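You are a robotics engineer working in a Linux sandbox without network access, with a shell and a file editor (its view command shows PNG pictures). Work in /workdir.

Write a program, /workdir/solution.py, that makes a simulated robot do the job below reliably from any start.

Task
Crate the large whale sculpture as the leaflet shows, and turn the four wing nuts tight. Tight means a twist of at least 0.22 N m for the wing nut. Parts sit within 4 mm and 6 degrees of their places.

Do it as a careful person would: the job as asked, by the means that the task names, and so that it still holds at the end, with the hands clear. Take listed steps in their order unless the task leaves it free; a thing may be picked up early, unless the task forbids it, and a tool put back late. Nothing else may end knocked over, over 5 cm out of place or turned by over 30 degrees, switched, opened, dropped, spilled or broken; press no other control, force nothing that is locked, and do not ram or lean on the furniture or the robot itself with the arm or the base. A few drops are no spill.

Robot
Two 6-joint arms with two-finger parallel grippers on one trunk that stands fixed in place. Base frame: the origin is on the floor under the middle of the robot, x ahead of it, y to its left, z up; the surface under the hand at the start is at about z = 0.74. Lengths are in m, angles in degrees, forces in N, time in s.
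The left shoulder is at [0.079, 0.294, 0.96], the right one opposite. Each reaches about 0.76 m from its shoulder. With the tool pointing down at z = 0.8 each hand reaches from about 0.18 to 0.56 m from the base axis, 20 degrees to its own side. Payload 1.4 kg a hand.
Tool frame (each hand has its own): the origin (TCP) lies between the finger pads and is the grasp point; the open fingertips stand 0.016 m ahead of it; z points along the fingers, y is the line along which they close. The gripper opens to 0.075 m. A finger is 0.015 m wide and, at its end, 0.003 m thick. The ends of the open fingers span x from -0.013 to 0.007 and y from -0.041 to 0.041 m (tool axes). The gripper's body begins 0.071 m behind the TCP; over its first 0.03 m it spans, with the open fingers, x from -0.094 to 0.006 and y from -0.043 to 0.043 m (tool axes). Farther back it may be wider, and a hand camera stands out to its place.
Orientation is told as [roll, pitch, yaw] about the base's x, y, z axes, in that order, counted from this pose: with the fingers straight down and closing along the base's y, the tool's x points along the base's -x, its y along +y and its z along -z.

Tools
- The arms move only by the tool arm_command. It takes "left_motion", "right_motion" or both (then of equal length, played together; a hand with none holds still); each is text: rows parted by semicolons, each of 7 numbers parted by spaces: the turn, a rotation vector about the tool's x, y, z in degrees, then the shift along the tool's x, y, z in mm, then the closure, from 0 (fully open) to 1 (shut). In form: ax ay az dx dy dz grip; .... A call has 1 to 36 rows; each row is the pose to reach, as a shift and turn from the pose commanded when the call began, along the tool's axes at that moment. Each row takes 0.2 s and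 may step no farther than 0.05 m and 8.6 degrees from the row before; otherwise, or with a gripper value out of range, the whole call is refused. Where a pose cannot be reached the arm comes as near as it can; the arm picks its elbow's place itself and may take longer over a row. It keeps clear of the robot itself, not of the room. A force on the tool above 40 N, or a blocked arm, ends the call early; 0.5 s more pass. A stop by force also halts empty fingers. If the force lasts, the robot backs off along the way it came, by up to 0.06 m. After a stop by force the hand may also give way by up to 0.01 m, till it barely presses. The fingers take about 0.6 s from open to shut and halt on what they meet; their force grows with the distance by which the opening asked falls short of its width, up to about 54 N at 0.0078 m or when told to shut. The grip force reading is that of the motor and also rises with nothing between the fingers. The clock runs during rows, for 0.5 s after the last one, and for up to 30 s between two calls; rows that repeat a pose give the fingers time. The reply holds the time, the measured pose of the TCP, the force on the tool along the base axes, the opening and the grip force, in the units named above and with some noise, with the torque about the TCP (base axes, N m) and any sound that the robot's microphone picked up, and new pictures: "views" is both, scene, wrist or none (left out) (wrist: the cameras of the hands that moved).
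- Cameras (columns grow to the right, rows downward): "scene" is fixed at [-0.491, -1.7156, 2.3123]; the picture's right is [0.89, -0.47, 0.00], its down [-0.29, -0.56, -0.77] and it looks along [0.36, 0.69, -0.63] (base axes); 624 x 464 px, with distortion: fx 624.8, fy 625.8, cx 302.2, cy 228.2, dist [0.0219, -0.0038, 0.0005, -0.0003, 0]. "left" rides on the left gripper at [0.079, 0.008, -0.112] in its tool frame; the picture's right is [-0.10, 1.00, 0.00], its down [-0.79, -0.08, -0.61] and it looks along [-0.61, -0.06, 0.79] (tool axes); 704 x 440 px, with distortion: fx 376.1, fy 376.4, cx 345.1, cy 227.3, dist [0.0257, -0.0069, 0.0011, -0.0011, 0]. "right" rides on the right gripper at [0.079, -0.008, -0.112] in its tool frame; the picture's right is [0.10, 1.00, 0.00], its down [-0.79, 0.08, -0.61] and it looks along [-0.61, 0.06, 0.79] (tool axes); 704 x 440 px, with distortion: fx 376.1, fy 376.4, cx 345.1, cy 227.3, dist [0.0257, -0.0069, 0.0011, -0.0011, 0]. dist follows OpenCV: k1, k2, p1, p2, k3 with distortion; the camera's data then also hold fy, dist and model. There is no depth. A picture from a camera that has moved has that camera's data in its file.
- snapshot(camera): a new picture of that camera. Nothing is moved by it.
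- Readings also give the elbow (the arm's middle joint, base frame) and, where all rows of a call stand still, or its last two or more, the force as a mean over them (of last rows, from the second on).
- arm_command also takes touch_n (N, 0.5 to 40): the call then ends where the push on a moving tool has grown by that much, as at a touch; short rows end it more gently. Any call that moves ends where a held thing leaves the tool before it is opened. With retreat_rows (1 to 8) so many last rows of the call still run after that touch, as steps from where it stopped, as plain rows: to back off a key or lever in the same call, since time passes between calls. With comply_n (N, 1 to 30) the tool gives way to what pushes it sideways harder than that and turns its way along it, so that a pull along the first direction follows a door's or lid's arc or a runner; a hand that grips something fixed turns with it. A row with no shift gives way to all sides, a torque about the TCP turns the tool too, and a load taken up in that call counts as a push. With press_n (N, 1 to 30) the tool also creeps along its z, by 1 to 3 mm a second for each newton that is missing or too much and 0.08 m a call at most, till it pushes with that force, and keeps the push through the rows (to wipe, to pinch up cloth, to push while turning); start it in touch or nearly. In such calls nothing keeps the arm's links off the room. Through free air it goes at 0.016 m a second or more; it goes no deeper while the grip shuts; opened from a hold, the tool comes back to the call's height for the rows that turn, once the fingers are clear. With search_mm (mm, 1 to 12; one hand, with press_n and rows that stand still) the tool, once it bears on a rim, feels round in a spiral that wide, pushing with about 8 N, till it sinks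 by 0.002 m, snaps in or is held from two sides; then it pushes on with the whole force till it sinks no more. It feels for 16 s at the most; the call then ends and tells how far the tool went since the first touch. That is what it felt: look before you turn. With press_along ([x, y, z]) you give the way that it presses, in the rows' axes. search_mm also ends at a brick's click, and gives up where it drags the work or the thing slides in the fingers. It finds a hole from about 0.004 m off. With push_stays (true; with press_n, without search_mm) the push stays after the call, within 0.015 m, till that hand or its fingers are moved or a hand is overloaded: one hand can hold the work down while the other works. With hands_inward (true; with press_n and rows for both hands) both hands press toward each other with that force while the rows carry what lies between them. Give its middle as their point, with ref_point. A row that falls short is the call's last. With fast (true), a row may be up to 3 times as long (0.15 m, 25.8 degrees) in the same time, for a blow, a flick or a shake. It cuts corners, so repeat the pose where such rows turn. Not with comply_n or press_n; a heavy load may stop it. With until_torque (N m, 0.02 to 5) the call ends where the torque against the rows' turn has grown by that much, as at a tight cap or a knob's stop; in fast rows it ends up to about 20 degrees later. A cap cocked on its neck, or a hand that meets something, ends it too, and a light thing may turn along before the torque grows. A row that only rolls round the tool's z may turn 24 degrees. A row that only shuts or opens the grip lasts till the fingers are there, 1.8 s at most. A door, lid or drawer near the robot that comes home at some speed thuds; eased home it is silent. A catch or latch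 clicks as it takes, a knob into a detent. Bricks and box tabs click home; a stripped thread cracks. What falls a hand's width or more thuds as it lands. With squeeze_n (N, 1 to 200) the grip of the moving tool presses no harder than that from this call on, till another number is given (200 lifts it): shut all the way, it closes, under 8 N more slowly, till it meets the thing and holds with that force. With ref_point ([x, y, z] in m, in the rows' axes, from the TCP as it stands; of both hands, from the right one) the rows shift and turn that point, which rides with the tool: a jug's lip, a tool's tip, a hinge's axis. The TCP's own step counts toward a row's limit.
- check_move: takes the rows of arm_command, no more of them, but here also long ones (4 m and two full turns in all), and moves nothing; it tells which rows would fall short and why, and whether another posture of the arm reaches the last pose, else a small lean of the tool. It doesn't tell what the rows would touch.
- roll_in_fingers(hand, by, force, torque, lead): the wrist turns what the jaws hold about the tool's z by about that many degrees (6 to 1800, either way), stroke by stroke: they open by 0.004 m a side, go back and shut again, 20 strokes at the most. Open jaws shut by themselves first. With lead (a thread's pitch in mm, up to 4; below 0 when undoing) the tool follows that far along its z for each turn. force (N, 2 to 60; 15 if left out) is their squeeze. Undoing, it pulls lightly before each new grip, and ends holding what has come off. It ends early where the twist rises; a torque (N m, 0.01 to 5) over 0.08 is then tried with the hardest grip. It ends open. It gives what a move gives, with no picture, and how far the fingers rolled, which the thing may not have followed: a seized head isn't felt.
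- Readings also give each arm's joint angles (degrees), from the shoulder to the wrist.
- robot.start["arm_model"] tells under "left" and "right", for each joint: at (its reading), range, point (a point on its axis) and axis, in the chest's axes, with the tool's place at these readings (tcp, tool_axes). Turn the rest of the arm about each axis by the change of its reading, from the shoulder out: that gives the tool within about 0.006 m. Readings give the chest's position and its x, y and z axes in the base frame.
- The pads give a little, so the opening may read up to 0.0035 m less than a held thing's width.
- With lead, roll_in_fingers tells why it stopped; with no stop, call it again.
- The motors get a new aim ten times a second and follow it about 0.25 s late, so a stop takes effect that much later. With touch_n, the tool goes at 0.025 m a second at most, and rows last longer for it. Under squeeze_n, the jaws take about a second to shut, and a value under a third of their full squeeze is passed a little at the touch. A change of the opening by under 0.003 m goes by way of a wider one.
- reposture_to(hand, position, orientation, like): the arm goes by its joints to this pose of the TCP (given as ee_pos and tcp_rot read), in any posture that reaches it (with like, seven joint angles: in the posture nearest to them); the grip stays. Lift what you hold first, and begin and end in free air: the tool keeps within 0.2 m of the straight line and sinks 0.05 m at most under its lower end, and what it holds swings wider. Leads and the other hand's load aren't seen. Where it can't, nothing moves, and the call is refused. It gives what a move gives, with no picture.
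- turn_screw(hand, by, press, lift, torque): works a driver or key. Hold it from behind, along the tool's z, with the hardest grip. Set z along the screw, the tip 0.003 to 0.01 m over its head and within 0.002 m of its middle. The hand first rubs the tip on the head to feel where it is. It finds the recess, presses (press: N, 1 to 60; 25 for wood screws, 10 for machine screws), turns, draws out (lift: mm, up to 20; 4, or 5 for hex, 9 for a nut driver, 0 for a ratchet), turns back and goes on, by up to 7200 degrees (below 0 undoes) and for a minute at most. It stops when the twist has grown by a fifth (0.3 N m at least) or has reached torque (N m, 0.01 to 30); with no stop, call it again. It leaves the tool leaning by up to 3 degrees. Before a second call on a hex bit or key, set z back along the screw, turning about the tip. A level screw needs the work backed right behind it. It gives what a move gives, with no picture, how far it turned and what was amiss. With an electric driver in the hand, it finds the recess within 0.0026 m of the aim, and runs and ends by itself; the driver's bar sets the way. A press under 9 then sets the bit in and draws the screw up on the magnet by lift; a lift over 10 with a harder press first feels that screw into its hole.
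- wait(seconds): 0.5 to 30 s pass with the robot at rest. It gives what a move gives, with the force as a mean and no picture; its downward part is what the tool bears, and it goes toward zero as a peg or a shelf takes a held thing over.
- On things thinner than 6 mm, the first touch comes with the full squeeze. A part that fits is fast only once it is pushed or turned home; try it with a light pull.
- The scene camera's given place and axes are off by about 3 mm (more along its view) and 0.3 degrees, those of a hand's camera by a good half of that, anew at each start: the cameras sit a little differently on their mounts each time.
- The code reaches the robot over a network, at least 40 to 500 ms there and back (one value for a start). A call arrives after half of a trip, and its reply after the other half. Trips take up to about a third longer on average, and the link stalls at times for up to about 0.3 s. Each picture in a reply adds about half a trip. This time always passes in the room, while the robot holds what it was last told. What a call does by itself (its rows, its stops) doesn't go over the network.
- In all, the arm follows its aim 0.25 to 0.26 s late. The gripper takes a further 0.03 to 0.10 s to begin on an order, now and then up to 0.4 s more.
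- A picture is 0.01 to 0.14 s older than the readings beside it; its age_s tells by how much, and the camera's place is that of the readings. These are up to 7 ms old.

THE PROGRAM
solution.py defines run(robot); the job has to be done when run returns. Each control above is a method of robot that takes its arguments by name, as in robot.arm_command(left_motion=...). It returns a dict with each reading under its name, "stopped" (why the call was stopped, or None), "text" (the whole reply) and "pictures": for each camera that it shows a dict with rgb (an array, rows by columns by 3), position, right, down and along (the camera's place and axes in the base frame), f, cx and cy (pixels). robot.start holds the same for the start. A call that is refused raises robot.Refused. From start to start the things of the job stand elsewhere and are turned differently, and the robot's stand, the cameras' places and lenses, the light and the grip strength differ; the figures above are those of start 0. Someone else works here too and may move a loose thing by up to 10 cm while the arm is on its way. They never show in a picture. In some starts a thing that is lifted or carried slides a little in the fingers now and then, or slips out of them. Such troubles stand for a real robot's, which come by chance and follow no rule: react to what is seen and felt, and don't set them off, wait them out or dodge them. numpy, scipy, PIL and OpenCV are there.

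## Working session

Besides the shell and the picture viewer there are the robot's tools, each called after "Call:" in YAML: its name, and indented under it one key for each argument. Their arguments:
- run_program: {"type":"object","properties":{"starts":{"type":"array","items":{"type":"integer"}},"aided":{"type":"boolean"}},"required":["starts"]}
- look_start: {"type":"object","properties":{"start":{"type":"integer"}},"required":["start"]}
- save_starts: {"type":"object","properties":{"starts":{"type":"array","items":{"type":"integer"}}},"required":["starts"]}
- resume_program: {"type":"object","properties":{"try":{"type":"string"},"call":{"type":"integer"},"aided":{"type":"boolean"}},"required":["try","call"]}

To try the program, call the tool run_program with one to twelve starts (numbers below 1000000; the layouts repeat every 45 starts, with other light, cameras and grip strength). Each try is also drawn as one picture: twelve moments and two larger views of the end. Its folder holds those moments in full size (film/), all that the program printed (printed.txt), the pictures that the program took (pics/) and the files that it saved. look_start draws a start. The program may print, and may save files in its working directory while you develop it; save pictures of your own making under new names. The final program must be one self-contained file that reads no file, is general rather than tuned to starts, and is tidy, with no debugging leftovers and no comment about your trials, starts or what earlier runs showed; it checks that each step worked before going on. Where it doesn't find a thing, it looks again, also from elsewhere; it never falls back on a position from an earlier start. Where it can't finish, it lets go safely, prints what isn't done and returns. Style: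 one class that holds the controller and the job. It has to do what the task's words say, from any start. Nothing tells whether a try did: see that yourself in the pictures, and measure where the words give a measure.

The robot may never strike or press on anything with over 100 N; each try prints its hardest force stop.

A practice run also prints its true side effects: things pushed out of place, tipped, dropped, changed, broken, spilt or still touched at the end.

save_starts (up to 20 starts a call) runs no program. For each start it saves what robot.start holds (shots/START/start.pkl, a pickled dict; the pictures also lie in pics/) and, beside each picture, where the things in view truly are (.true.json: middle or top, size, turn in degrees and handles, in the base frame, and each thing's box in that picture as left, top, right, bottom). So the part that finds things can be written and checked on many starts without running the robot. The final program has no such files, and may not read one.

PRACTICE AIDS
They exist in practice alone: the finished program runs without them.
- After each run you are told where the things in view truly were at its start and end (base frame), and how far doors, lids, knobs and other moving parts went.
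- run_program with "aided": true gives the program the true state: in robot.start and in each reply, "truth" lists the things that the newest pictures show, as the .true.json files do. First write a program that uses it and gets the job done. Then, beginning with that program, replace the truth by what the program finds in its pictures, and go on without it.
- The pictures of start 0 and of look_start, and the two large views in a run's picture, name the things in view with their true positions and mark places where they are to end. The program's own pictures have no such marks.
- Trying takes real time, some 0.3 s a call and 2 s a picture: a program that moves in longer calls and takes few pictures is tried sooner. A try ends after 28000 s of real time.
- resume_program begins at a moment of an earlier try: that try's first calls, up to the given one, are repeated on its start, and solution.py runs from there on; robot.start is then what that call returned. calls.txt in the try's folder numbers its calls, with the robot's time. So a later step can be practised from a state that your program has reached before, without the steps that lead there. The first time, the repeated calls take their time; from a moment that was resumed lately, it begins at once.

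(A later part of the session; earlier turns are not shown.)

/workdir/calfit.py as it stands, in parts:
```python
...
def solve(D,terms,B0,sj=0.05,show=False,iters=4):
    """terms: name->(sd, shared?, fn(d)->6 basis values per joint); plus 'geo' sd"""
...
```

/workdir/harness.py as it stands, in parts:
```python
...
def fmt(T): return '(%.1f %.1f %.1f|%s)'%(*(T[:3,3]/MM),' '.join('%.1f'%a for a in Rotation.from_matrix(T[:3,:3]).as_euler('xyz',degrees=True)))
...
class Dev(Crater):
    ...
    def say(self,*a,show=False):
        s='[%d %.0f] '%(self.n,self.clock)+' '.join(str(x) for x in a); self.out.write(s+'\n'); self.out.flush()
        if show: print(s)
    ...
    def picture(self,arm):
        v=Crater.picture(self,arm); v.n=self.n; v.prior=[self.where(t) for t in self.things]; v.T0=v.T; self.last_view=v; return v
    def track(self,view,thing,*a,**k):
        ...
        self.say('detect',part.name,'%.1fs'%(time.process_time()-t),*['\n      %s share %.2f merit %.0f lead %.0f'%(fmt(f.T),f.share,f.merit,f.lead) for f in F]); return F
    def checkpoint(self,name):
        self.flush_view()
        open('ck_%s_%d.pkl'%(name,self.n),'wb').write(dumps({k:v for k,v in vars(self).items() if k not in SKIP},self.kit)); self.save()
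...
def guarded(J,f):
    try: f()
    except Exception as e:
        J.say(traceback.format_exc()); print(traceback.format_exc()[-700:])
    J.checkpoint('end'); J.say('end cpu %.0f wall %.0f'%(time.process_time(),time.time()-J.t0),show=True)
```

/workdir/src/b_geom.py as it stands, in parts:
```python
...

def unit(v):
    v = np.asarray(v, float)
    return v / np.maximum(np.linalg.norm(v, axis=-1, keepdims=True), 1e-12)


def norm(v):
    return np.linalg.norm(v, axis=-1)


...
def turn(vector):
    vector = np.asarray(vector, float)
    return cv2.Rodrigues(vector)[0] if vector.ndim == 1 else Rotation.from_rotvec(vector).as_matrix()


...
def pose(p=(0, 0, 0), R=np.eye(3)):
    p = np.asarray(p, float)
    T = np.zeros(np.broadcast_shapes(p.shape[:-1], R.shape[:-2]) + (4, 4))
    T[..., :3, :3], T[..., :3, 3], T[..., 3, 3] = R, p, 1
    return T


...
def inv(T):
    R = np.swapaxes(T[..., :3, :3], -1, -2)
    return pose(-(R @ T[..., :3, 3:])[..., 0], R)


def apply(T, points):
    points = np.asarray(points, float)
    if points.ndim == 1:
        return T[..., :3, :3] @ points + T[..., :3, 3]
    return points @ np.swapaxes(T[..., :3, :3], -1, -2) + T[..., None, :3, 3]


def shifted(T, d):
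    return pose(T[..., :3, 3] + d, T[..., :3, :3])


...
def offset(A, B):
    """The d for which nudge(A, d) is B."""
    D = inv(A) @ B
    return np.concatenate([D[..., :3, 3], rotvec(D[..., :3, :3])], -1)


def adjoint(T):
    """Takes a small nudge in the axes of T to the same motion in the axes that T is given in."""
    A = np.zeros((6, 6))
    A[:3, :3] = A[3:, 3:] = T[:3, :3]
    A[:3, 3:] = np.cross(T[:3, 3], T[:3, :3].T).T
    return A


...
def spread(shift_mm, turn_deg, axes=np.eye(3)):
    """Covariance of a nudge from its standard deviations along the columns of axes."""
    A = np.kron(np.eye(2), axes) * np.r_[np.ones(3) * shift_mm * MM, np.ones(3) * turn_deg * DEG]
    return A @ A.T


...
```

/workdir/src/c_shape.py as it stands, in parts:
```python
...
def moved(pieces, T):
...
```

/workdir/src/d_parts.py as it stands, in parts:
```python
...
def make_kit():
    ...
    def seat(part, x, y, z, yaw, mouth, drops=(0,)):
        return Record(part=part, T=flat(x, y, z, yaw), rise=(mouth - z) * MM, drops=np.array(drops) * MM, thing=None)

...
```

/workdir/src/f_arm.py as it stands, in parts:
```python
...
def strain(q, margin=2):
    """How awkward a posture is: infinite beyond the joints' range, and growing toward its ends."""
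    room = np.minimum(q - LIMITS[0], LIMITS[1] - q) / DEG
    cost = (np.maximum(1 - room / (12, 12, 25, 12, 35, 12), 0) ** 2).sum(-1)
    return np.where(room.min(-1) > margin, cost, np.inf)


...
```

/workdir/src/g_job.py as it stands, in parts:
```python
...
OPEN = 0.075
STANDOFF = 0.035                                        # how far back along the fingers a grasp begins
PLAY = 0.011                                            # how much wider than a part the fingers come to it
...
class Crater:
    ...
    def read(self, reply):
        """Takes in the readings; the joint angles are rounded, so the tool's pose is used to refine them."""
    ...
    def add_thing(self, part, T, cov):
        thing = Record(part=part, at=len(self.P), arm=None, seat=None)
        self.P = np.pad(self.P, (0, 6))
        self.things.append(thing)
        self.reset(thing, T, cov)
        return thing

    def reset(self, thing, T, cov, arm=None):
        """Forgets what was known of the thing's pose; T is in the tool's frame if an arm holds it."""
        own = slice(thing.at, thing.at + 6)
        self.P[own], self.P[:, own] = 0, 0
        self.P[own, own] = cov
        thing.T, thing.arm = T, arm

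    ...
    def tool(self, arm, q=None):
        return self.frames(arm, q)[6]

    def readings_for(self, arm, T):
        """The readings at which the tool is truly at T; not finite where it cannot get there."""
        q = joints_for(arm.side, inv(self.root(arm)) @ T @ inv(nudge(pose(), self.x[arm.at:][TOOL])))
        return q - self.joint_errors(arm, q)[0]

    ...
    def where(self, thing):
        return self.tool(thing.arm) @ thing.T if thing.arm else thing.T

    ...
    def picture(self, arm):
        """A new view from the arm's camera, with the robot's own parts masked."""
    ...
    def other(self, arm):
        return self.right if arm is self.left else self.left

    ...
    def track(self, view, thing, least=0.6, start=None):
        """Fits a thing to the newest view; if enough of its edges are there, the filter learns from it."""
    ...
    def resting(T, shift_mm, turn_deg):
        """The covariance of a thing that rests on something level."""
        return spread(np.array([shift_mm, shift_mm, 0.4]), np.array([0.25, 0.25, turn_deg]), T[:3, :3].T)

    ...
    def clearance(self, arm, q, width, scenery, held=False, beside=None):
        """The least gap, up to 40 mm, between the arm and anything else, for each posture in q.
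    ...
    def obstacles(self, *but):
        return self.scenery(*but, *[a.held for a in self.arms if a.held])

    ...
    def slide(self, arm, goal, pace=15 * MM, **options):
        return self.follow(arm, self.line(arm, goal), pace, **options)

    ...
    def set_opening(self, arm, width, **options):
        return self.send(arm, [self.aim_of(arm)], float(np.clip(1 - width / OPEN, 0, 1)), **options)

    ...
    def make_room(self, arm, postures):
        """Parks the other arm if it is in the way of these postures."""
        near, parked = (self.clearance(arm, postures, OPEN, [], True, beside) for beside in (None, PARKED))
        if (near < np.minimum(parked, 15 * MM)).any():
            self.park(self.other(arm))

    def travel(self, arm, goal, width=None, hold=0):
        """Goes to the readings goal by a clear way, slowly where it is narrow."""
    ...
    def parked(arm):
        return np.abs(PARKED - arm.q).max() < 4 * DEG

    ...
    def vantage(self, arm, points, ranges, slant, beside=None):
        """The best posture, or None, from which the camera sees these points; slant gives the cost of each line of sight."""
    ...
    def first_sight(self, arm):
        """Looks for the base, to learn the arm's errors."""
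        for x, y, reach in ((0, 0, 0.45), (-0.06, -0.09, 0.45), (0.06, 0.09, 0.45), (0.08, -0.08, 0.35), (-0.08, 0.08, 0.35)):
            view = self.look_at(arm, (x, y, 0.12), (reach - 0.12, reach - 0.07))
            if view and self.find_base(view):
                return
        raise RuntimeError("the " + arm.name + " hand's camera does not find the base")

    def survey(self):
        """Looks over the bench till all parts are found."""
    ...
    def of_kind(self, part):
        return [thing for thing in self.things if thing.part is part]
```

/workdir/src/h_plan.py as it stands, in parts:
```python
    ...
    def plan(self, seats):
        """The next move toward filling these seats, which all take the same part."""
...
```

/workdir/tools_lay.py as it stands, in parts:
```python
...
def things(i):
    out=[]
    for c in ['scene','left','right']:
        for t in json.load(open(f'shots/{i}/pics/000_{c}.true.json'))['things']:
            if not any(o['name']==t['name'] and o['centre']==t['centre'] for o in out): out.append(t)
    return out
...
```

```bash
cd /workdir && sed -i 's/view = self.look_at(arm, (x, y, 0.12), (reach - 0.12, reach - 0.07))/view = self.look_at(arm, (x, y, 0), (reach, reach + 0.05, reach - 0.05))/' src/g_job.py && cat > src/i_carry.py <<'E'

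    # ------------------------------------------------------------ picking up

    def loosen(self, thing, cov):
        """Widens the filter's doubt about a thing that may have moved."""
        self.P[thing.at:thing.at + 6, thing.at:thing.at + 6] += cov

    def slipping(self, thing, shift_mm, turn_deg):
        """The covariance of a held thing's sliding between the pads."""
        A = adjoint(inv(thing.T) @ pose(apply(thing.T, thing.pinch)))
        return A @ spread(np.array([1, 0.1, 1]) * shift_mm, np.array([0.1, 1, 0.1]) * turn_deg) @ A.T

    def look(self, arm, *things):
        """Takes a picture and corrects the filter by the base, by what is seated near the things, and by the things."""
        view = self.picture(arm)
        self.track(view, self.base)
        middle = np.mean([self.where(thing)[:3, 3] for thing in things], 0)
        marks = [t for t in self.things if t.seat and t.part in (self.kit.post, self.kit.lid) and not among(t, things)]
        for mark in sorted(marks, key=lambda t: norm(t.T[:3, 3] - middle))[:2]:
            self.track(view, mark)
        view.fits = [self.track(view, thing) for thing in things]
        return view

    def check_bench(self, view, but):
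        """Marks the loose things that ought to be in the view and are not."""
        for thing in self.things:
            if thing is not self.base and thing is not but and not thing.seat and not thing.arm:
                if norm(thing.T[:3, 3] - view.T[:3, 3]) < 0.35:
                    fit = self.track(view, thing)
                    thing.lost = fit.seen > 40 and fit.share < 0.4

    def pick(self, move):
        """Comes to the thing in two looks, grips it and lifts it."""
        arm, thing, part = move.arm, move.thing, move.thing.part
        first = thing.T
        self.make_room(arm, self.readings_for(arm, np.array([shifted(first @ move.reach, EZ * up) for up in (0, move.lift)])))
        near = first @ move.reach @ pose(EZ * -STANDOFF)
        far = self.readings_for(arm, shifted(near @ pose(np.outer((-0.05, -0.025, 0), EZ)), EZ * 0.04))
        for q in far[np.isfinite(strain(far)) & (self.clearance(arm, far, OPEN, self.obstacles()) > 15 * MM)][:1]:
            self.travel(arm, q, OPEN)
            self.loosen(thing, self.resting(thing.T, 1, 1))
            view = self.look(arm, thing)
            self.check_bench(view, thing)
            thing.lost = not view.fits[0].found and view.fits[0].seen > 10
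            if any(t.lost and norm(t.T[:3, 3] - first[:3, 3]) < 0.2 for t in self.things):
                raise RuntimeError("something near the " + part.name + " has moved")
        self.travel(arm, self.readings_for(arm, thing.T @ move.reach @ pose(EZ * -STANDOFF)), move.opening)
        self.loosen(thing, self.resting(thing.T, 0.3, 0.3))
        thing.lost = not self.look(arm, thing).fits[0].found
        if thing.lost:
            raise RuntimeError("the " + part.name + " is not where it was")
        goal = thing.T @ move.reach
        self.settle(arm, goal @ pose(EZ * -STANDOFF), 2.5 * MM, tries=1)
        if self.slide(arm, goal, 10 * MM):
            self.slide(arm, goal @ pose(EZ * -STANDOFF))
            raise RuntimeError("the hand met something on its way to the " + part.name)
        self.settle(arm, goal, 0.8 * MM, tries=2)
        self.grip(arm, thing, move.grasp)
        self.slide(arm, shifted(self.tool(arm), EZ * move.lift), 12 * MM)
        self.check_hold(arm, 1.0, 2.0)

    def grip(self, arm, thing, k):
        """Shuts the fingers, which square the thing between them."""
        part, seen = thing.part, inv(self.tool(arm)) @ thing.T
        self.set_opening(arm, 0.0)
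        planned, thing.pinch, thing.width = inv(part.grasps[k]), part.pinches[k], part.widths[k]
        shift = (apply(seen, thing.pinch) - apply(planned, thing.pinch)) * (1, 0, 1)
        thing.seat, arm.held = None, thing
        self.reset(thing, shifted(planned, shift), spread(0.4, 0.6), arm)
        self.loosen(thing, self.slipping(thing, 0.6, 1.0))

    def check_hold(self, arm, shift_mm, turn_deg, *cameras):
        """Makes sure that the arm still holds its thing, and sees how it now sits in the fingers."""
        thing = arm.held
        if arm.width < thing.width - 6 * MM:
            self.drop_claim(arm).lost = True
            raise RuntimeError("the " + thing.part.name + " is not in the fingers")
        self.loosen(thing, self.slipping(thing, shift_mm, turn_deg))
        found = []
        for camera in cameras or [arm]:
            view = self.look(camera, thing)
            if not view.fits[0].found and view.fits[0].seen > 20 and not any(found):
                self.loosen(thing, self.slipping(thing, 4, 8))
                view.fits[0] = self.track(view, thing)
            found.append(view.fits[0].found)
        return any(found)

    def drop_claim(self, arm):
        """The thing that the arm held is taken to stay where it is now."""
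        thing, T = arm.held, self.where(arm.held)
        arm.held = None
        self.reset(thing, T, spread(1.0, 1.0))
        return thing

    # ------------------------------------------------------------ putting down

    def tool_for(self, arm, T):
        """The tool's pose that puts the held thing at T."""
        return T @ inv(arm.held.T)

    def miss(self, thing, T):
        """How far each of the thing's corners is from where it would be at the pose T."""
        corners = np.vstack(thing.part.shape.corners)
        return apply(self.where(thing), corners) - apply(T, corners)

    def key_points(self, part, T):
        """Points round the underside of a part at T, which show whether it goes in."""
        shape = part.shape
        points = shape.middle + (shape.half + 2 * MM) * [(x, y, z) for x in (-1, 1) for y in (-1, 1) for z in (-1, 1)]
        points = apply(T, points)
        low = points[:, 2] < points[:, 2].mean()
        return np.where(low[:, None], points + 6 * MM * EZ, np.minimum(points, (9, 9, points[:, 2].min() + 30 * MM)))

    def post_helper(self, arm, T, tools):
        """Brings the other hand's camera to where it sees the held thing at T from the side, clear of these tool poses."""
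        helper, points = self.other(arm), self.key_points(arm.held.part, T)
        beside = self.readings_for(arm, tools)
        own = unit(points.mean(0) - apply(tools[-1], arm.mount[:3, 3]))
        goal = self.vantage(helper, points, (0.2, 0.25, 0.31, 0.38, 0.46),
                            lambda sights: 1.5 * (sights @ own) ** 2 + 3 * (sights[:, 2] + 0.55) ** 2, np.vstack([arm.q, beside]))
        if goal is None:
            self.make_room(arm, beside)
            return [arm]
        if norm(goal - helper.q) > 0:
            self.travel(helper, goal, 0.0)
        return [arm, helper]

    def true_seat(self, seat):
        """A slat's place is between the grooves of its two posts, as they stand."""
        if seat.part not in (self.kit.long, self.kit.short):
            return seat.T
        ends = []
        for sign in (-1, 1):
            end = apply(seat.T, EX * sign * seat.part.shape.half[0])
            post = min(self.of_kind(self.kit.post), key=lambda t: norm(t.T[:2, 3] - end[:2]))
            grooves = apply(post.T, np.array([(x, y, z) for x, y in ((11, 0), (0, 11)) for z in (0, 95)]) * MM)
            ends.append(min(grooves, key=lambda p: norm(p - (*end[:2], POST_TOP * MM))))
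        along = ends[1] - ends[0]
        return pose((*np.mean(ends, 0)[:2], seat.T[2, 3]), turn(EZ * np.arctan2(along[1], along[0])))

    def enter(self, arm, seat, way, cameras):
        """Feeds the held thing into the mouth of its seat; way is its pose there relative to the seat."""
        thing = arm.held

        def level(height, aside=0.0):
            return shifted(self.true_seat(seat) @ way, EZ * (seat.rise + height) + aside)

        tip = apply(thing.T, np.linalg.solve(way[:3, :3], -way[:3, 3]))
        self.check_hold(arm, 1.5, 3.0, *cameras)
        for attempt in range(9):
            aside = turn(EZ * 2.4 * attempt) @ EX * 0.55 * MM * np.sqrt(max(attempt - 1, 0))
            self.slide(arm, self.tool_for(arm, level(3 * MM, aside)), 6 * MM)
            self.check_hold(arm, 0.15, 0.15, *cameras)
            self.settle(arm, self.tool_for(arm, level(2 * MM, aside)), 0.3 * MM, tip)
            depth = min(seat.rise, 7 * MM)
            self.slide(arm, self.tool_for(arm, level(-depth - 1 * MM, aside)), 3 * MM, learn=False, hold=1)
            self.check_hold(arm, 0.5, 1.0, *cameras)
            self.note(arm, "entered", self.miss(thing, level(0)))
            if self.miss(thing, level(0))[:, 2].max() < -0.45 * depth:
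                return
            self.slide(arm, shifted(self.tool(arm), EZ * (4 * MM - self.miss(thing, level(0))[:, 2].min())), 6 * MM)
        raise RuntimeError("the " + thing.part.name + " does not go into its place")

    def note(self, *arguments):
        pass

    def let_go(self, arm, back=STANDOFF):
        """Opens the fingers a little and draws them back; gives the thing."""
        self.set_opening(arm, arm.held.width + 0.7 * PLAY)
        thing = self.drop_claim(arm)
        self.slide(arm, self.tool(arm) @ pose(EZ * -back), 10 * MM)
        return thing

    def put_in(self, arm, seat, target):
        """Carries the held thing to its seat and lets it go there."""
        thing, drop = arm.held, (apply(target, seat.part.shape.middle) - apply(seat.T, seat.part.shape.middle))[2]
        way = inv(seat.T) @ shifted(target, -drop * EZ)
        mouth = shifted(seat.T @ way, EZ * seat.rise)
        hover, low = self.tool_for(arm, shifted(mouth, EZ * 12 * MM)), self.tool_for(arm, target)
        cameras = self.post_helper(arm, mouth, np.array([low, low @ pose(EZ * -STANDOFF), hover]))
        self.travel(arm, self.readings_for(arm, hover))
        cameras = [camera for camera in cameras if not self.parked(camera)]
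        if seat.part is self.kit.whale:
            self.check_hold(arm, 1.5, 3.0, *cameras)
            self.slide(arm, self.tool_for(arm, shifted(target, EZ * 6 * MM)), 6 * MM)
            self.check_hold(arm, 0.3, 0.5, *cameras)
        else:
            self.enter(arm, seat, way, cameras)
        bottom = shifted(self.true_seat(seat) @ way, EZ * (drop or -2 * MM))
        self.slide(arm, self.tool_for(arm, bottom), 6 * MM, learn=False, hold=1)
        self.note(arm, "bottom", self.miss(thing, seat.T @ way))
        self.let_go(arm)
        self.reset(thing, self.true_seat(seat) @ way if drop or seat.part is not self.kit.whale else thing.T, spread(1.0, 1.0))
        fits = [self.look(camera, thing).fits[0] for camera in cameras]
        self.note(arm, "left", self.miss(thing, seat.T @ way))
        thing.lost = not any(fit.found for fit in fits)
        if not thing.lost:
            thing.T = thing.T @ inv(way)
            self.reset(thing, thing.T, spread(0.3, 0.3))
            thing.seat, seat.thing = seat, thing

    def put_down(self, arm, target):
        """Stands the held thing on the bench."""
        thing = arm.held
        self.travel(arm, self.readings_for(arm, self.tool_for(arm, shifted(target, EZ * 20 * MM))))
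        self.check_hold(arm, 1.5, 3.0)
        self.slide(arm, self.tool_for(arm, shifted(target, EZ * 3 * MM)), 8 * MM)
        self.slide(arm, self.tool_for(arm, shifted(target, EZ * -2 * MM)), 3 * MM, learn=False, hold=1)
        self.note(arm, "down", self.miss(thing, target))
        self.let_go(arm)
        self.reset(thing, pose((*thing.T[:2, 3], target[2, 3]), target[:3, :3]), self.resting(target, 2, 2))
        thing.lost = not self.look(arm, thing).fits[0].found

    def carry(self, move):
        self.pick(move)
        if move.seat:
            self.put_in(move.arm, move.seat, move.target)
        else:
            self.put_down(move.arm, move.target)
E
python - <<'E'
s=open('/workdir/src/g_job.py').read()
s=s.replace("arm=None, seat=None)","arm=None, seat=None, lost=False)")
open('/workdir/src/g_job.py','w').write(s)
s=open('/workdir/src/b_geom.py').read()
s=s.replace("def unit(v):",'''def among(item, items):
    return any(item is other for other in items)


def unit(v):''',1)
open('/workdir/src/b_geom.py','w').write(s)
s=open('/workdir/src/i_carry.py').read()
s=s.replace("t.part in (self.kit.post, self.kit.lid)","among(t.part, (self.kit.post, self.kit.lid))").replace("if seat.part not in (self.kit.long, self.kit.short):","if not among(seat.part, (self.kit.long, self.kit.short)):")
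open('/workdir/src/i_carry.py','w').write(s)
s=open('/workdir/harness.py').read()
s=s.replace("    def checkpoint(",'''    def note(self,arm,tag,miss):
        self.say(tag,'mean',miss.mean(0)/MM,'z %.1f..%.1f'%(miss[:,2].min()/MM,miss[:,2].max()/MM),'xy max %.1f'%(norm(miss[:,:2]).max()/MM),'F',arm.force,'w %.1f'%(arm.width/MM))
    def settle(self,arm,goal,within,*a,**k):
        n=self.n; m=Crater.settle(self,arm,goal,within,*a,**k); self.say('settle %.2f in %d'%(m/MM,self.n-n)); return m
    def carry(self,m):
        G=m.thing.part.grasps[m.grasp]
        self.say('MOVE',m.thing.part.name,fmt(m.thing.T),m.arm.name,'tilt %.0f/%.0f skew %.0f'%(np.degrees(np.arccos(-(m.thing.T@m.reach)[2,2])),np.degrees(np.arccos(-(m.target@G)[2,2])),norm(offset(G,m.reach)[3:])/DEG),'pinch',m.thing.part.pinches[m.grasp]/MM,'cost %.1f'%m.cost,'seat' if m.seat else 'spot',fmt(m.target))
        Crater.carry(self,m)
    def grip(self,arm,thing,k):
        Crater.grip(self,arm,thing,k); self.say('grip w %.1f'%(arm.width/MM))
    def checkpoint(''')
open('/workdir/harness.py','w').write(s)
E
cat > solution.py <<'E'
import sys
sys.path.insert(0,'/workdir')
from harness import *
def run(robot):
    J=Dev(robot)
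    def job():
        J.survey()
        J.checkpoint('survey')
        for name in ('cradles','whale','posts'):
            seats=J.steps[name]
            for _ in range(len(seats)+2):
                op=[s for s in seats if not s.thing]
                if not op: break
                m=J.plan(op); J.carry(m); J.checkpoint(name)
                J.say('done',m.thing.part.name,fmt(m.thing.T),'lost' if m.thing.lost else '',show=True)
    guarded(J,job)
E
python -c "
from harness import *
print(len(make_kit().post.grasps))"
```

```text
1040
```

Call:
run_program:
  starts: [3,8]

```text
start 3: the program crashed; ended at 4 s after 3 calls; force stops 0; side effects: none; picture: runs/011_start3/film.png
truly, at the start (base frame, m): foam cradle middle [0.573, -0.148, 0.758], turned 25.0 degrees; foam cradle middle [0.555, -0.075, 0.758], turned 59.0 degrees; large whale sculpture middle [0.569, 0.064, 0.761], turned -169.0 degrees; corner post middle [0.287, -0.275, 0.787], turned 153.0 degrees; corner post middle [0.424, -0.353, 0.787], turned -130.0 degrees; corner post middle [0.517, -0.35, 0.787], turned 71.0 degrees; corner post middle [0.241, -0.424, 0.787], turned -150.0 degrees; long slat middle [0.344, 0.138, 0.768], turned 0.0 degrees; long slat middle [0.344, 0.104, 0.768], turned 0.0 degrees; long slat middle [0.344, 0.07, 0.768], turned 0.0 degrees; long slat middle [0.344, 0.036, 0.768], turned 0.0 degrees; short slat middle [0.375, 0.319, 0.768], turned -18.0 degrees; short slat middle [0.365, 0.287, 0.768], turned -18.0 degrees; short slat middle [0.354, 0.255, 0.768], turned -18.0 degrees; short slat middle [0.343, 0.223, 0.768], turned -18.0 degrees; crate lid middle [0.485, -0.54, 0.756], turned 2.0 degrees
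truly, at the end (base frame, m): foam cradle middle [0.573, -0.148, 0.758], turned 25.0 degrees; foam cradle middle [0.555, -0.075, 0.758], turned 59.0 degrees; large whale sculpture middle [0.569, 0.064, 0.761], turned -169.0 degrees; corner post middle [0.287, -0.275, 0.787], turned 153.0 degrees; corner post middle [0.424, -0.353, 0.787], turned -130.0 degrees; corner post middle [0.517, -0.35, 0.787], turned 71.0 degrees; corner post middle [0.241, -0.424, 0.787], turned -150.0 degrees; long slat middle [0.344, 0.138, 0.768], turned 0.0 degrees; long slat middle [0.344, 0.104, 0.768], turned 0.0 degrees; long slat middle [0.344, 0.07, 0.768], turned 0.0 degrees; long slat middle [0.344, 0.036, 0.768], turned 0.0 degrees; short slat middle [0.375, 0.319, 0.768], turned -18.0 degrees; short slat middle [0.365, 0.287, 0.768], turned -18.0 degrees; short slat middle [0.354, 0.255, 0.768], turned -18.0 degrees; short slat middle [0.343, 0.223, 0.768], turned -18.0 degrees; crate lid middle [0.485, -0.54, 0.756], turned 2.0 degrees
llow
    stopped = self.send(arm, self.within_limits(arm, aims + aims[-1:] * hold), grip, **options)
  File "all.py", line 1173, in send
    reply = self.call("arm_command", **{arm.name + "_motion": text}, **options)
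  File "/workdir/harness.py", line 38, in call
    self.flush_view()
    ~~~~~~~~~~~~~~~^^
  File "/workdir/harness.py", line 34, in flush_view
    self.shots.append(dict(n=v.n,arm=v.arm.name,T=self.tool(v.arm)@v.arm.mount,mount=v.arm.mount,q=v.q,width=v.arm.width,prior=v.prior,T0=v.T0,tag=getattr(v,'tag',''),
                                                                                                   ^^^
AttributeError: 'types.SimpleNamespace' object has no attribute 'q'

Traceback (most recent call last):
  File "solution.py", line 16, in run
    guarded(J,job)
    ~~~~~~~^^^^^^^
  File "/workdir/harness.py", line 73, in guarded
    J.checkpoint('end'); J.say('end cpu %.0f wall %.0f'%(time.process_time(),time.time()-J.t0),show=True)
    ~~~~~~~~~~~~^^^^^^^
  File "/workdir/harness.py", line 64, in checkpoint
    self.flush_view()
    ~~~~~~~~~~~~~~~^^
  File "/workdir/harness.py", line 34, in flush_view
    self.shots.append(dict(n=v.n,arm=v.arm.name,T=self.tool(v.arm)@v.arm.mount,mount=v.arm.mount,q=v.q,width=v.arm.width,prior=v.prior,T0=v.T0,tag=getattr(v,'tag',''),
                                                                                                   ^^^
AttributeError: 'types.SimpleNamespace' object has no attribute 'q'

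start 8: the program crashed; ended at 6 s after 3 calls; force stops 0; side effects: none; picture: runs/011_start8/film.png
truly, at the start (base frame, m): foam cradle middle [0.561, 0.03, 0.758], turned 168.0 degrees; foam cradle middle [0.53, -0.169, 0.758], turned 77.0 degrees; large whale sculpture middle [0.601, 0.342, 0.761], turned -160.0 degrees; corner post middle [0.434, -0.201, 0.787], turned -114.0 degrees; corner post middle [0.34, -0.238, 0.787], turned 93.0 degrees; corner post middle [0.579, -0.341, 0.787], turned -77.0 degrees; corner post middle [0.61, -0.145, 0.787], turned 56.0 degrees; long slat middle [0.323, 0.275, 0.768], turned 0.0 degrees; long slat middle [0.323, 0.241, 0.768], turned 0.0 degrees; long slat middle [0.323, 0.207, 0.768], turned 0.0 degrees; long slat middle [0.323, 0.173, 0.768], turned 0.0 degrees; short slat middle [0.411, 0.459, 0.768], turned -5.0 degrees; short slat middle [0.408, 0.425, 0.768], turned -5.0 degrees; short slat middle [0.406, 0.392, 0.768], turned -5.0 degrees; short slat middle [0.403, 0.358, 0.768], turned -5.0 degrees; crate lid middle [0.369, -0.463, 0.756], turned -179.0 degrees
truly, at the end (base frame, m): foam cradle middle [0.561, 0.03, 0.758], turned 168.0 degrees; foam cradle middle [0.53, -0.169, 0.758], turned 77.0 degrees; large whale sculpture middle [0.601, 0.342, 0.761], turned -160.0 degrees; corner post middle [0.434, -0.201, 0.787], turned -114.0 degrees; corner post middle [0.34, -0.238, 0.787], turned 93.0 degrees; corner post middle [0.579, -0.341, 0.787], turned -77.0 degrees; corner post middle [0.61, -0.145, 0.787], turned 56.0 degrees; long slat middle [0.323, 0.275, 0.768], turned 0.0 degrees; long slat middle [0.323, 0.241, 0.768], turned 0.0 degrees; short slat middle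 [0.411, 0.459, 0.768], turned -5.0 degrees; short slat middle [0.408, 0.425, 0.768], turned -5.0 degrees; short slat middle [0.406, 0.392, 0.768], turned -5.0 degrees; short slat middle [0.403, 0.358, 0.768], turned -5.0 degrees; crate lid middle [0.369, -0.463, 0.756], turned -179.0 degrees; wing nut middle [0.599, 0.138, 0.749], turned -165.0 degrees; wing nut middle [0.574, -0.008, 0.749], turned -179.0 degrees
llow
    stopped = self.send(arm, self.within_limits(arm, aims + aims[-1:] * hold), grip, **options)
  File "all.py", line 1173, in send
    reply = self.call("arm_command", **{arm.name + "_motion": text}, **options)
  File "/workdir/harness.py", line 38, in call
    self.flush_view()
    ~~~~~~~~~~~~~~~^^
  File "/workdir/harness.py", line 34, in flush_view
    self.shots.append(dict(n=v.n,arm=v.arm.name,T=self.tool(v.arm)@v.arm.mount,mount=v.arm.mount,q=v.q,width=v.arm.width,prior=v.prior,T0=v.T0,tag=getattr(v,'tag',''),
                                                                                                   ^^^
AttributeError: 'types.SimpleNamespace' object has no attribute 'q'

Traceback (most recent call last):
  File "solution.py", line 16, in run
    guarded(J,job)
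    ~~~~~~~^^^^^^^
  File "/workdir/harness.py", line 73, in guarded
    J.checkpoint('end'); J.say('end cpu %.0f wall %.0f'%(time.process_time(),time.time()-J.t0),show=True)
    ~~~~~~~~~~~~^^^^^^^
  File "/workdir/harness.py", line 64, in checkpoint
    self.flush_view()
    ~~~~~~~~~~~~~~~^^
  File "/workdir/harness.py", line 34, in flush_view
    self.shots.append(dict(n=v.n,arm=v.arm.name,T=self.tool(v.arm)@v.arm.mount,mount=v.arm.mount,q=v.q,width=v.arm.width,prior=v.prior,T0=v.T0,tag=getattr(v,'tag',''),
                                                                                                   ^^^
AttributeError: 'types.SimpleNamespace' object has no attribute 'q'
```

```bash
cd /workdir && sed -i 's/v.T0=v.T; self.last_view=v/v.T0=v.T; v.q=arm.q; self.last_view=v/; s/print(traceback.format_exc()\[-700:\])/print(traceback.format_exc()[-200:])/' harness.py && grep -n "v.q=arm.q" harness.py | cut -c1-80
```

```text
45:        v=Crater.picture(self,arm); v.n=self.n; v.prior=[self.where(t) for t 
```

Call:
run_program:
  starts: [3,8]

```text
start 3: the program ran to its end; ended at 182 s after 149 calls; force stops 0; side effects: crate cradle is still touched; picture: runs/012_start3/film.png
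truly, at the start (base frame, m): foam cradle middle [0.573, -0.148, 0.758], turned 25.0 degrees; foam cradle middle [0.555, -0.075, 0.758], turned 59.0 degrees; large whale sculpture middle [0.569, 0.064, 0.761], turned -169.0 degrees; corner post middle [0.287, -0.275, 0.787], turned 153.0 degrees; corner post middle [0.424, -0.353, 0.787], turned -130.0 degrees; corner post middle [0.517, -0.35, 0.787], turned 71.0 degrees; corner post middle [0.241, -0.424, 0.787], turned -150.0 degrees; long slat middle [0.344, 0.138, 0.768], turned 0.0 degrees; long slat middle [0.344, 0.104, 0.768], turned 0.0 degrees; long slat middle [0.344, 0.07, 0.768], turned 0.0 degrees; long slat middle [0.344, 0.036, 0.768], turned 0.0 degrees; short slat middle [0.375, 0.319, 0.768], turned -18.0 degrees; short slat middle [0.365, 0.287, 0.768], turned -18.0 degrees; short slat middle [0.354, 0.255, 0.768], turned -18.0 degrees; short slat middle [0.343, 0.223, 0.768], turned -18.0 degrees; crate lid middle [0.485, -0.54, 0.756], turned 2.0 degrees
truly, at the end (base frame, m): foam cradle middle [0.573, -0.148, 0.758], turned 25.0 degrees; foam cradle middle [0.407, -0.14, 0.784], turned 1.0 degrees; large whale sculpture middle [0.569, 0.064, 0.761], turned -169.0 degrees; corner post middle [0.287, -0.275, 0.787], turned 153.0 degrees; corner post middle [0.424, -0.353, 0.787], turned -130.0 degrees; corner post middle [0.517, -0.35, 0.787], turned 71.0 degrees; corner post middle [0.241, -0.424, 0.787], turned -150.0 degrees; long slat middle [0.344, 0.138, 0.768], turned 0.0 degrees; long slat middle [0.344, 0.104, 0.768], turned 0.0 degrees; long slat middle [0.344, 0.07, 0.768], turned 0.0 degrees; long slat middle [0.344, 0.036, 0.768], turned 0.0 degrees; short slat middle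 [0.375, 0.319, 0.768], turned -18.0 degrees; crate lid middle [0.485, -0.54, 0.756], turned 2.0 degrees; wing nut middle [0.269, -0.064, 0.749], turned -25.0 degrees; wing nut middle [0.232, -0.292, 0.749], turned 75.0 degrees; wing nut middle [0.269, -0.02, 0.749], turned 164.0 degrees
~~~~^^^^^^^^^^^^^^^^^^^^^^^^^
  File "all.py", line 1773, in enter
    raise RuntimeError("the " + thing.part.name + " does not go into its place")
RuntimeError: the cradle does not go into its place

[149 182] end cpu 20 wall 258

start 8: the program ran to its end; ended at 483 s after 260 calls; force stops 0; side effects: none; picture: runs/012_start8/film.png
truly, at the start (base frame, m): foam cradle middle [0.561, 0.03, 0.758], turned 168.0 degrees; foam cradle middle [0.53, -0.169, 0.758], turned 77.0 degrees; large whale sculpture middle [0.601, 0.342, 0.761], turned -160.0 degrees; corner post middle [0.434, -0.201, 0.787], turned -114.0 degrees; corner post middle [0.34, -0.238, 0.787], turned 93.0 degrees; corner post middle [0.579, -0.341, 0.787], turned -77.0 degrees; corner post middle [0.61, -0.145, 0.787], turned 56.0 degrees; long slat middle [0.323, 0.275, 0.768], turned 0.0 degrees; long slat middle [0.323, 0.241, 0.768], turned 0.0 degrees; long slat middle [0.323, 0.207, 0.768], turned 0.0 degrees; long slat middle [0.323, 0.173, 0.768], turned 0.0 degrees; short slat middle [0.411, 0.459, 0.768], turned -5.0 degrees; short slat middle [0.408, 0.425, 0.768], turned -5.0 degrees; short slat middle [0.406, 0.392, 0.768], turned -5.0 degrees; short slat middle [0.403, 0.358, 0.768], turned -5.0 degrees; crate lid middle [0.369, -0.463, 0.756], turned -179.0 degrees
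truly, at the end (base frame, m): foam cradle middle [0.409, -0.076, 0.779], turned -180.0 degrees; foam cradle middle [0.409, 0.01, 0.779], turned 0.0 degrees; large whale sculpture middle [0.409, -0.014, 0.801], turned -90.0 degrees; corner post middle [0.346, 0.106, 0.808], turned -89.0 degrees; corner post middle [0.346, -0.13, 0.808], turned -2.0 degrees; corner post middle [0.472, -0.13, 0.808], turned 91.0 degrees; corner post middle [0.472, 0.106, 0.808], turned 179.0 degrees; long slat middle [0.323, 0.275, 0.768], turned 0.0 degrees; long slat middle [0.323, 0.241, 0.768], turned 0.0 degrees; long slat middle [0.323, 0.207, 0.768], turned 0.0 degrees; long slat middle [0.323, 0.173, 0.768], turned 0.0 degrees; short slat middle [0.411, 0.459, 0.768], turned -5.0 degrees; short slat middle [0.408, 0.425, 0.768], turned -5.0 degrees; short slat middle [0.406, 0.392, 0.768], turned -5.0 degrees; short slat middle [0.403, 0.358, 0.768], turned -5.0 degrees; crate lid middle [0.369, -0.463, 0.756], turned -179.0 degrees
[56 124] done cradle (-0.2 21.7 -4.5|-0.1 0.1 0.3) 
[98 188] done cradle (-0.0 -64.7 -4.5|-1.0 -0.1 0.9) 
[114 217] done whale (150.6 404.4 -25.6|0.1 -0.1 -91.2) 
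[137 262] done whale (0.5 -2.4 14.3|0.4 -4.6 -90.5) 
[167 316] done post (-62.3 118.0 -3.1|0.1 -0.7 -93.3) 
[199 372] done post (63.8 -117.2 -4.5|-0.1 0.0 91.2) 
[230 427] done post (-63.2 -118.4 -4.4|-0.3 0.3 -1.4) 
[260 483] done post (63.3 118.0 -5.2|0.1 -0.1 178.8) 
[260 483] end cpu 39 wall 625
```

```bash
cd /workdir && grep -n "MOVE" runs/012_start3/trace.txt; awk '/MOVE/{f=1} f' runs/012_start3/trace.txt | grep -v "base ok" | head -48 | cut -c1-150; echo; grep -v "track\|detect\|^   " runs/012_start8/trace.txt | cut -c1-170
```

```text
31:[27 48] MOVE cradle (146.1 87.6 -25.2|0.1 -0.2 58.9) right tilt 18/18 skew 0 pinch [-17.   0.  22.] cost 0.9 seat (0.0 22.0 -4.8|0.0 0.0 0.0)
[27 48] MOVE cradle (146.1 87.6 -25.2|0.1 -0.2 58.9) right tilt 18/18 skew 0 pinch [-17.   0.  22.] cost 0.9 seat (0.0 22.0 -4.8|0.0 0.0 0.0)
[29 61]   track right cradle ok share 0.85 seen 81 sur 0 [-0.26  0.11  0.15 -0.02  0.05 -0.03]
[29 61]   track right cradle ok share 0.90 seen 52 sur 0 [ 0.1  -0.58 -0.04 -0.01 -0.02  0.93]
[31 65]   track right cradle ok share 0.84 seen 99 sur 5 [ 1.53  0.35 -1.16  0.49 -0.33 -0.34]
[32 66] settle 1.00 in 1
[35 69] settle 1.85 in 2
[36 70] grip w 15.1
[38 72]   track right cradle ok share 0.96 seen 39 sur 1 [ 1.23 -0.07  0.34 -0.16 -0.05  0.25]
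[41 82]   track right cradle ok share 0.88 seen 38 sur 1 [-1.46  0.05  0.59  0.07  0.25 -0.16]
[42 83]   track left cradle ok share 0.85 seen 65 sur 3 [-0.74  0.07 -0.08 -0.08  0.16 -0.03]
[44 86]   track right cradle ok share 0.90 seen 38 sur 1 [ 0.04  0.02  0.13  0.03 -0.02 -0.27]
[45 87]   track left cradle ok share 0.63 seen 54 sur 0 [-0.13 -0.01  0.   -0.04  0.05 -0.02]
[49 90] settle 0.23 in 4
[51 93]   track right cradle ok share 0.89 seen 38 sur 0 [ 0.28 -0.04 -0.06 -0.06 -0.18 -0.1 ]
[52 94]   track left cradle ok share 0.89 seen 55 sur 1 [-0.17  0.07 -0.21  0.04  0.23  0.08]
[52 94] entered mean [3.59 0.44 0.27] z -0.1..0.7 xy max 3.9 F [-0.59 -0.45  3.97] w 15.1
[55 96]   track right cradle ok share 0.90 seen 38 sur 0 [ 0.04 -0.02  0.07 -0.09 -0.01 -0.06]
[56 97]   track left cradle ok share 0.87 seen 55 sur 0 [ 0.02  0.02 -0.07 -0.02  0.01 -0.01]
[61 101] settle 0.41 in 5
[63 104]   track right cradle ok share 0.90 seen 38 sur 0 [ 0.12 -0.   -0.01 -0.   -0.07  0.  ]
[64 105]   track left cradle ok share 0.87 seen 51 sur 1 [-0.08 -0.08  0.2   0.02  0.09  0.01]
[64 105] entered mean [ 1.19  0.35 -0.44] z -0.6..-0.3 xy max 1.4 F [-1.26 -0.48  2.95] w 15.1
[67 107]   track right cradle ok share 0.92 seen 38 sur 1 [-0.33 -0.04  0.08 -0.06  0.34 -0.02]
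[68 108]   track left cradle ok share 0.62 seen 52 sur 0 [ 0.06 -0.04 -0.1  -0.2  -0.02 -0.13]
[73 112] settle 0.75 in 5
[75 115]   track right cradle ok share 0.87 seen 38 sur 0 [ 0.12 -0.01 -0.06 -0.02 -0.34 -0.  ]
[76 116]   track left cradle ok share 0.85 seen 51 sur 2 [ 0.12 -0.08  0.14  0.02  0.1   0.  ]
[76 116] entered mean [ 0.85 -0.13 -0.72] z -1.0..-0.5 xy max 1.0 F [-0.77 -0.24  2.66] w 15.1
[79 118]   track right cradle ok share 0.91 seen 38 sur 0 [-0.03  0.   -0.02 -0.01 -0.03 -0.01]
[80 119]   track left cradle ok share 0.89 seen 55 sur 4 [ 0.03  0.16 -0.32  0.01 -0.06  0.  ]
[85 123] settle 0.69 in 5
[87 126]   track right cradle ok share 0.87 seen 38 sur 0 [ 0.15  0.    0.08 -0.01 -0.18 -0.  ]
[88 126]   track left cradle ok share 0.88 seen 56 sur 3 [-0.25  0.11 -0.25 -0.03  0.2   0.01]
[88 126] entered mean [1.44 1.44 0.43] z 0.3..0.6 xy max 2.2 F [-0.2  -0.32  4.64] w 15.1
[91 129]   track right cradle ok share 0.92 seen 38 sur 2 [-0.14 -0.04  0.24 -0.06  0.26 -0.02]
[92 130]   track left cradle ok share 0.91 seen 55 sur 1 [-0.04  0.02 -0.05 -0.08 -0.13 -0.07]
[97 134] settle 0.72 in 5
[99 136]   track right cradle ok share 0.77 seen 39 sur 0 [-0.03 -0.05  0.08 -0.06 -0.26 -0.  ]
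[100 138]   track left cradle ok share 0.76 seen 51 sur 8 [ 0.72 -0.17  0.48 -0.07 -0.48 -0.1 ]
[100 138] entered mean [ 0.16 -0.34 -1.42] z -2.0..-0.8 xy max 0.7 F [-0.61 -0.53  3.57] w 15.1
[103 140]   track right cradle ok share 0.87 seen 38 sur 2 [-0.29 -0.   -0.34 -0.01  0.21 -0.02]
[104 141]   track left cradle ok share 0.67 seen 54 sur 2 [-0.21  0.03 -0.17 -0.    0.27  0.02]
[109 145] settle 0.27 in 5
[111 148]   track right cradle ok share 0.89 seen 38 sur 0 [ 0.3  -0.01 -0.13 -0.07 -0.15  0.04]
[112 149]   track left cradle ok share 0.87 seen 54 sur 1 [ 0.15  0.04 -0.21  0.03  0.07  0.04]
[112 149] entered mean [4.15 0.13 0.16] z -0.4..0.7 xy max 4.5 F [-0.6  -0.37  3.64] w 15.1
[115 151]   track right cradle ok share 0.95 seen 38 sur 2 [-0.28  0.02  0.18 -0.02  0.28 -0.02]
[116 152]   track left cradle ok share 0.68 seen 54 sur 1 [ 0.04  0.04 -0.17 -0.04 -0.07 -0.03]

[27 60] MOVE cradle (121.4 -155.9 -25.4|0.0 -0.0 77.5) right tilt 0/0 skew 0 pinch [-17.   0.  22.] cost 0.8 seat (0.0 22.0 -4.8|0.0 0.0 0.0)
[31 84] settle 2.08 in 0
[33 87] settle 0.70 in 1
[34 88] grip w 15.3
[48 112] settle 0.77 in 5
[51 116] entered mean [-0.07 -0.23 -4.31] z -4.4..-4.2 xy max 0.4 F [0.86 1.29 2.94] w 15.2
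[52 118] bottom mean [-0.36  0.2   0.29] z 0.2..0.4 xy max 0.5 F [0.4 0.9 2.6] w 15.2
[56 124] left mean [-0.19 -0.28  0.26] z 0.2..0.3 xy max 0.5 F [ 0.12  0.01 -1.14] w 23.3
[56 124] done cradle (-0.2 21.7 -4.5|-0.1 0.1 0.3) 
[56 124] MOVE cradle (152.1 42.2 -25.8|0.1 0.1 167.7) left tilt 30/30 skew 0 pinch [-17.   0.  22.] cost 1.0 seat (0.0 -64.0 -4.8|0.0 0.0 180.0)
[62 137] settle 2.42 in 1
[63 139] settle 0.25 in 0
[64 140] grip w 15.4
[78 162] settle 0.96 in 5
[81 166] entered mean [ 2.21 -0.25  1.18] z 0.3..2.1 xy max 2.8 F [-1.18  0.36  3.55] w 15.4
[90 176] settle 1.01 in 5
[93 180] entered mean [-0.06 -0.35 -4.22] z -4.3..-4.2 xy max 0.5 F [-1.1   2.06  1.79] w 15.4
[94 182] bottom mean [1.15 0.43 0.31] z 0.3..0.4 xy max 1.3 F [-0.7  0.6  2.8] w 15.4
[98 188] left mean [-0.04 -0.34  0.32] z 0.1..0.5 xy max 1.1 F [ 1.63 -1.86 -0.76] w 23.6
[98 188] done cradle (-0.0 -64.7 -4.5|-1.0 -0.1 0.9) 
[98 188] MOVE whale (192.5 356.5 -26.4|-0.0 0.0 -159.2) left tilt 36/36 skew 0 pinch [24.  0. 23.] cost 3.3 spot (150.0 405.0 -25.7|0.0 0.0 -90.0)
[103 198] settle 0.75 in 1
[104 200] settle 0.75 in 0
[105 201] grip w 42.4
[111 212] down mean [1.08 0.23 0.98] z 0.3..1.3 xy max 1.4 F [-1.1 -0.9  1.4] w 42.4
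[114 217] done whale (150.6 404.4 -25.6|0.1 -0.1 -91.2) 
[114 217] MOVE whale (150.6 404.4 -25.6|0.1 -0.1 -91.2) left tilt 6/6 skew 0 pinch [24.  0. 23.] cost 0.0 seat (0.0 0.0 15.0|0.0 0.0 -90.0)
[119 228] settle 1.17 in 0
[121 232] settle 0.42 in 1
[122 233] grip w 42.1
[133 257] bottom mean [ 1.37 -0.36  2.79] z 2.7..2.9 xy max 1.5 F [ 2.3 -2.6  2.2] w 42.1
[137 262] left mean [ 0.29 -0.81  0.55] z -7.6..5.9 xy max 2.7 F [-0.15  0.05 -0.7 ] w 51.4
[137 262] done whale (0.5 -2.4 14.3|0.4 -4.6 -90.5) 
[137 262] MOVE post (25.4 -188.9 -26.0|-0.0 -0.2 -114.4) right tilt 42/42 skew 0 pinch [ 0.   0.  47.5] cost 0.3 seat (-63.0 118.0 -4.8|0.0 0.0 -90.0)
[141 272] settle 1.39 in 0
[144 276] settle 1.33 in 2
[145 278] grip w 27.0
[159 300] settle 1.81 in 5
[162 305] entered mean [-0.58 -0.64 -7.41] z -7.6..-7.1 xy max 1.4 F [ 0.29 -0.67  0.39] w 27.0
[163 310] bottom mean [-0.34  0.63 -0.24] z -0.3..-0.2 xy max 1.0 F [-0.1 -0.1  1.6] w 27.0
[167 316] left mean [0.56 0.51 1.73] z 1.5..1.9 xy max 2.4 F [ 1.15  1.5  -0.79] w 36.3
[167 316] done post (-62.3 118.0 -3.1|0.1 -0.7 -93.3) 
[167 316] MOVE post (170.2 -328.4 -26.2|-0.1 -0.0 -77.5) right tilt 18/18 skew 0 pinch [ 0.   0.  47.5] cost 0.1 seat (63.0 -118.0 -4.8|0.0 0.0 90.0)
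[172 326] settle 7.61 in 1
[175 330] settle 3.13 in 2
[176 331] grip w 27.2
[191 356] settle 0.94 in 5
[194 361] entered mean [ 0.39  0.57 -5.31] z -5.3..-5.3 xy max 0.8 F [-0.12 -0.16  0.58] w 27.2
[195 366] bottom mean [ 1.48  3.55 11.42] z 10.7..12.1 xy max 5.9 F [-0.8 -2.   4.3] w 27.1
[199 372] left mean [0.74 0.83 0.34] z 0.3..0.4 xy max 1.6 F [-0.21  0.23 -1.08] w 35.9
[199 372] done post (63.8 -117.2 -4.5|-0.1 0.0 91.2) 
[199 372] MOVE post (-68.6 -224.1 -26.1|0.0 -0.3 93.3) right tilt 24/24 skew 0 pinch [ 0.   0.  47.5] cost 0.1 seat (-63.0 -118.0 -4.8|0.0 0.0 0.0)
[204 383] settle 1.80 in 1
[207 387] settle 1.10 in 2
[208 389] grip w 27.7
[222 411] settle 0.39 in 5
[225 415] entered mean [-0.13  0.22 -6.39] z -6.6..-6.3 xy max 0.7 F [ 0.32 -0.08  0.68] w 27.7
[226 421] bottom mean [0.43 0.33 1.5 ] z 1.3..1.7 xy max 1.0 F [-0.1 -1.9  5.5] w 27.7
[230 427] left mean [ 0.1  -0.2   0.39] z 0.3..0.5 xy max 0.9 F [ 0.89  0.59 -0.78] w 35.3
[230 427] done post (-63.2 -118.4 -4.4|-0.3 0.3 -1.4) 
[230 427] MOVE post (202.0 -132.2 -26.3|0.0 0.1 56.0) right tilt 42/42 skew 0 pinch [ 0.   0.  47.5] cost 0.3 seat (63.0 118.0 -4.8|0.0 0.0 180.0)
[234 437] settle 1.97 in 0
[237 441] settle 2.29 in 2
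[238 442] grip w 27.4
[252 467] settle 0.61 in 5
[255 471] entered mean [-0.34  0.4  -9.64] z -9.8..-9.5 xy max 0.7 F [0.74 0.5  0.34] w 27.4
[256 477] bottom mean [0.68 1.07 2.43] z 2.4..2.5 xy max 1.4 F [0.  0.2 0.9] w 27.4
[260 483] left mean [ 0.34  0.04 -0.41] z -0.5..-0.4 xy max 0.8 F [ 1.84  2.01 -0.67] w 35.5
[260 483] done post (63.3 118.0 -5.2|0.1 -0.1 178.8) 
[260 483] end cpu 39 wall 625
```

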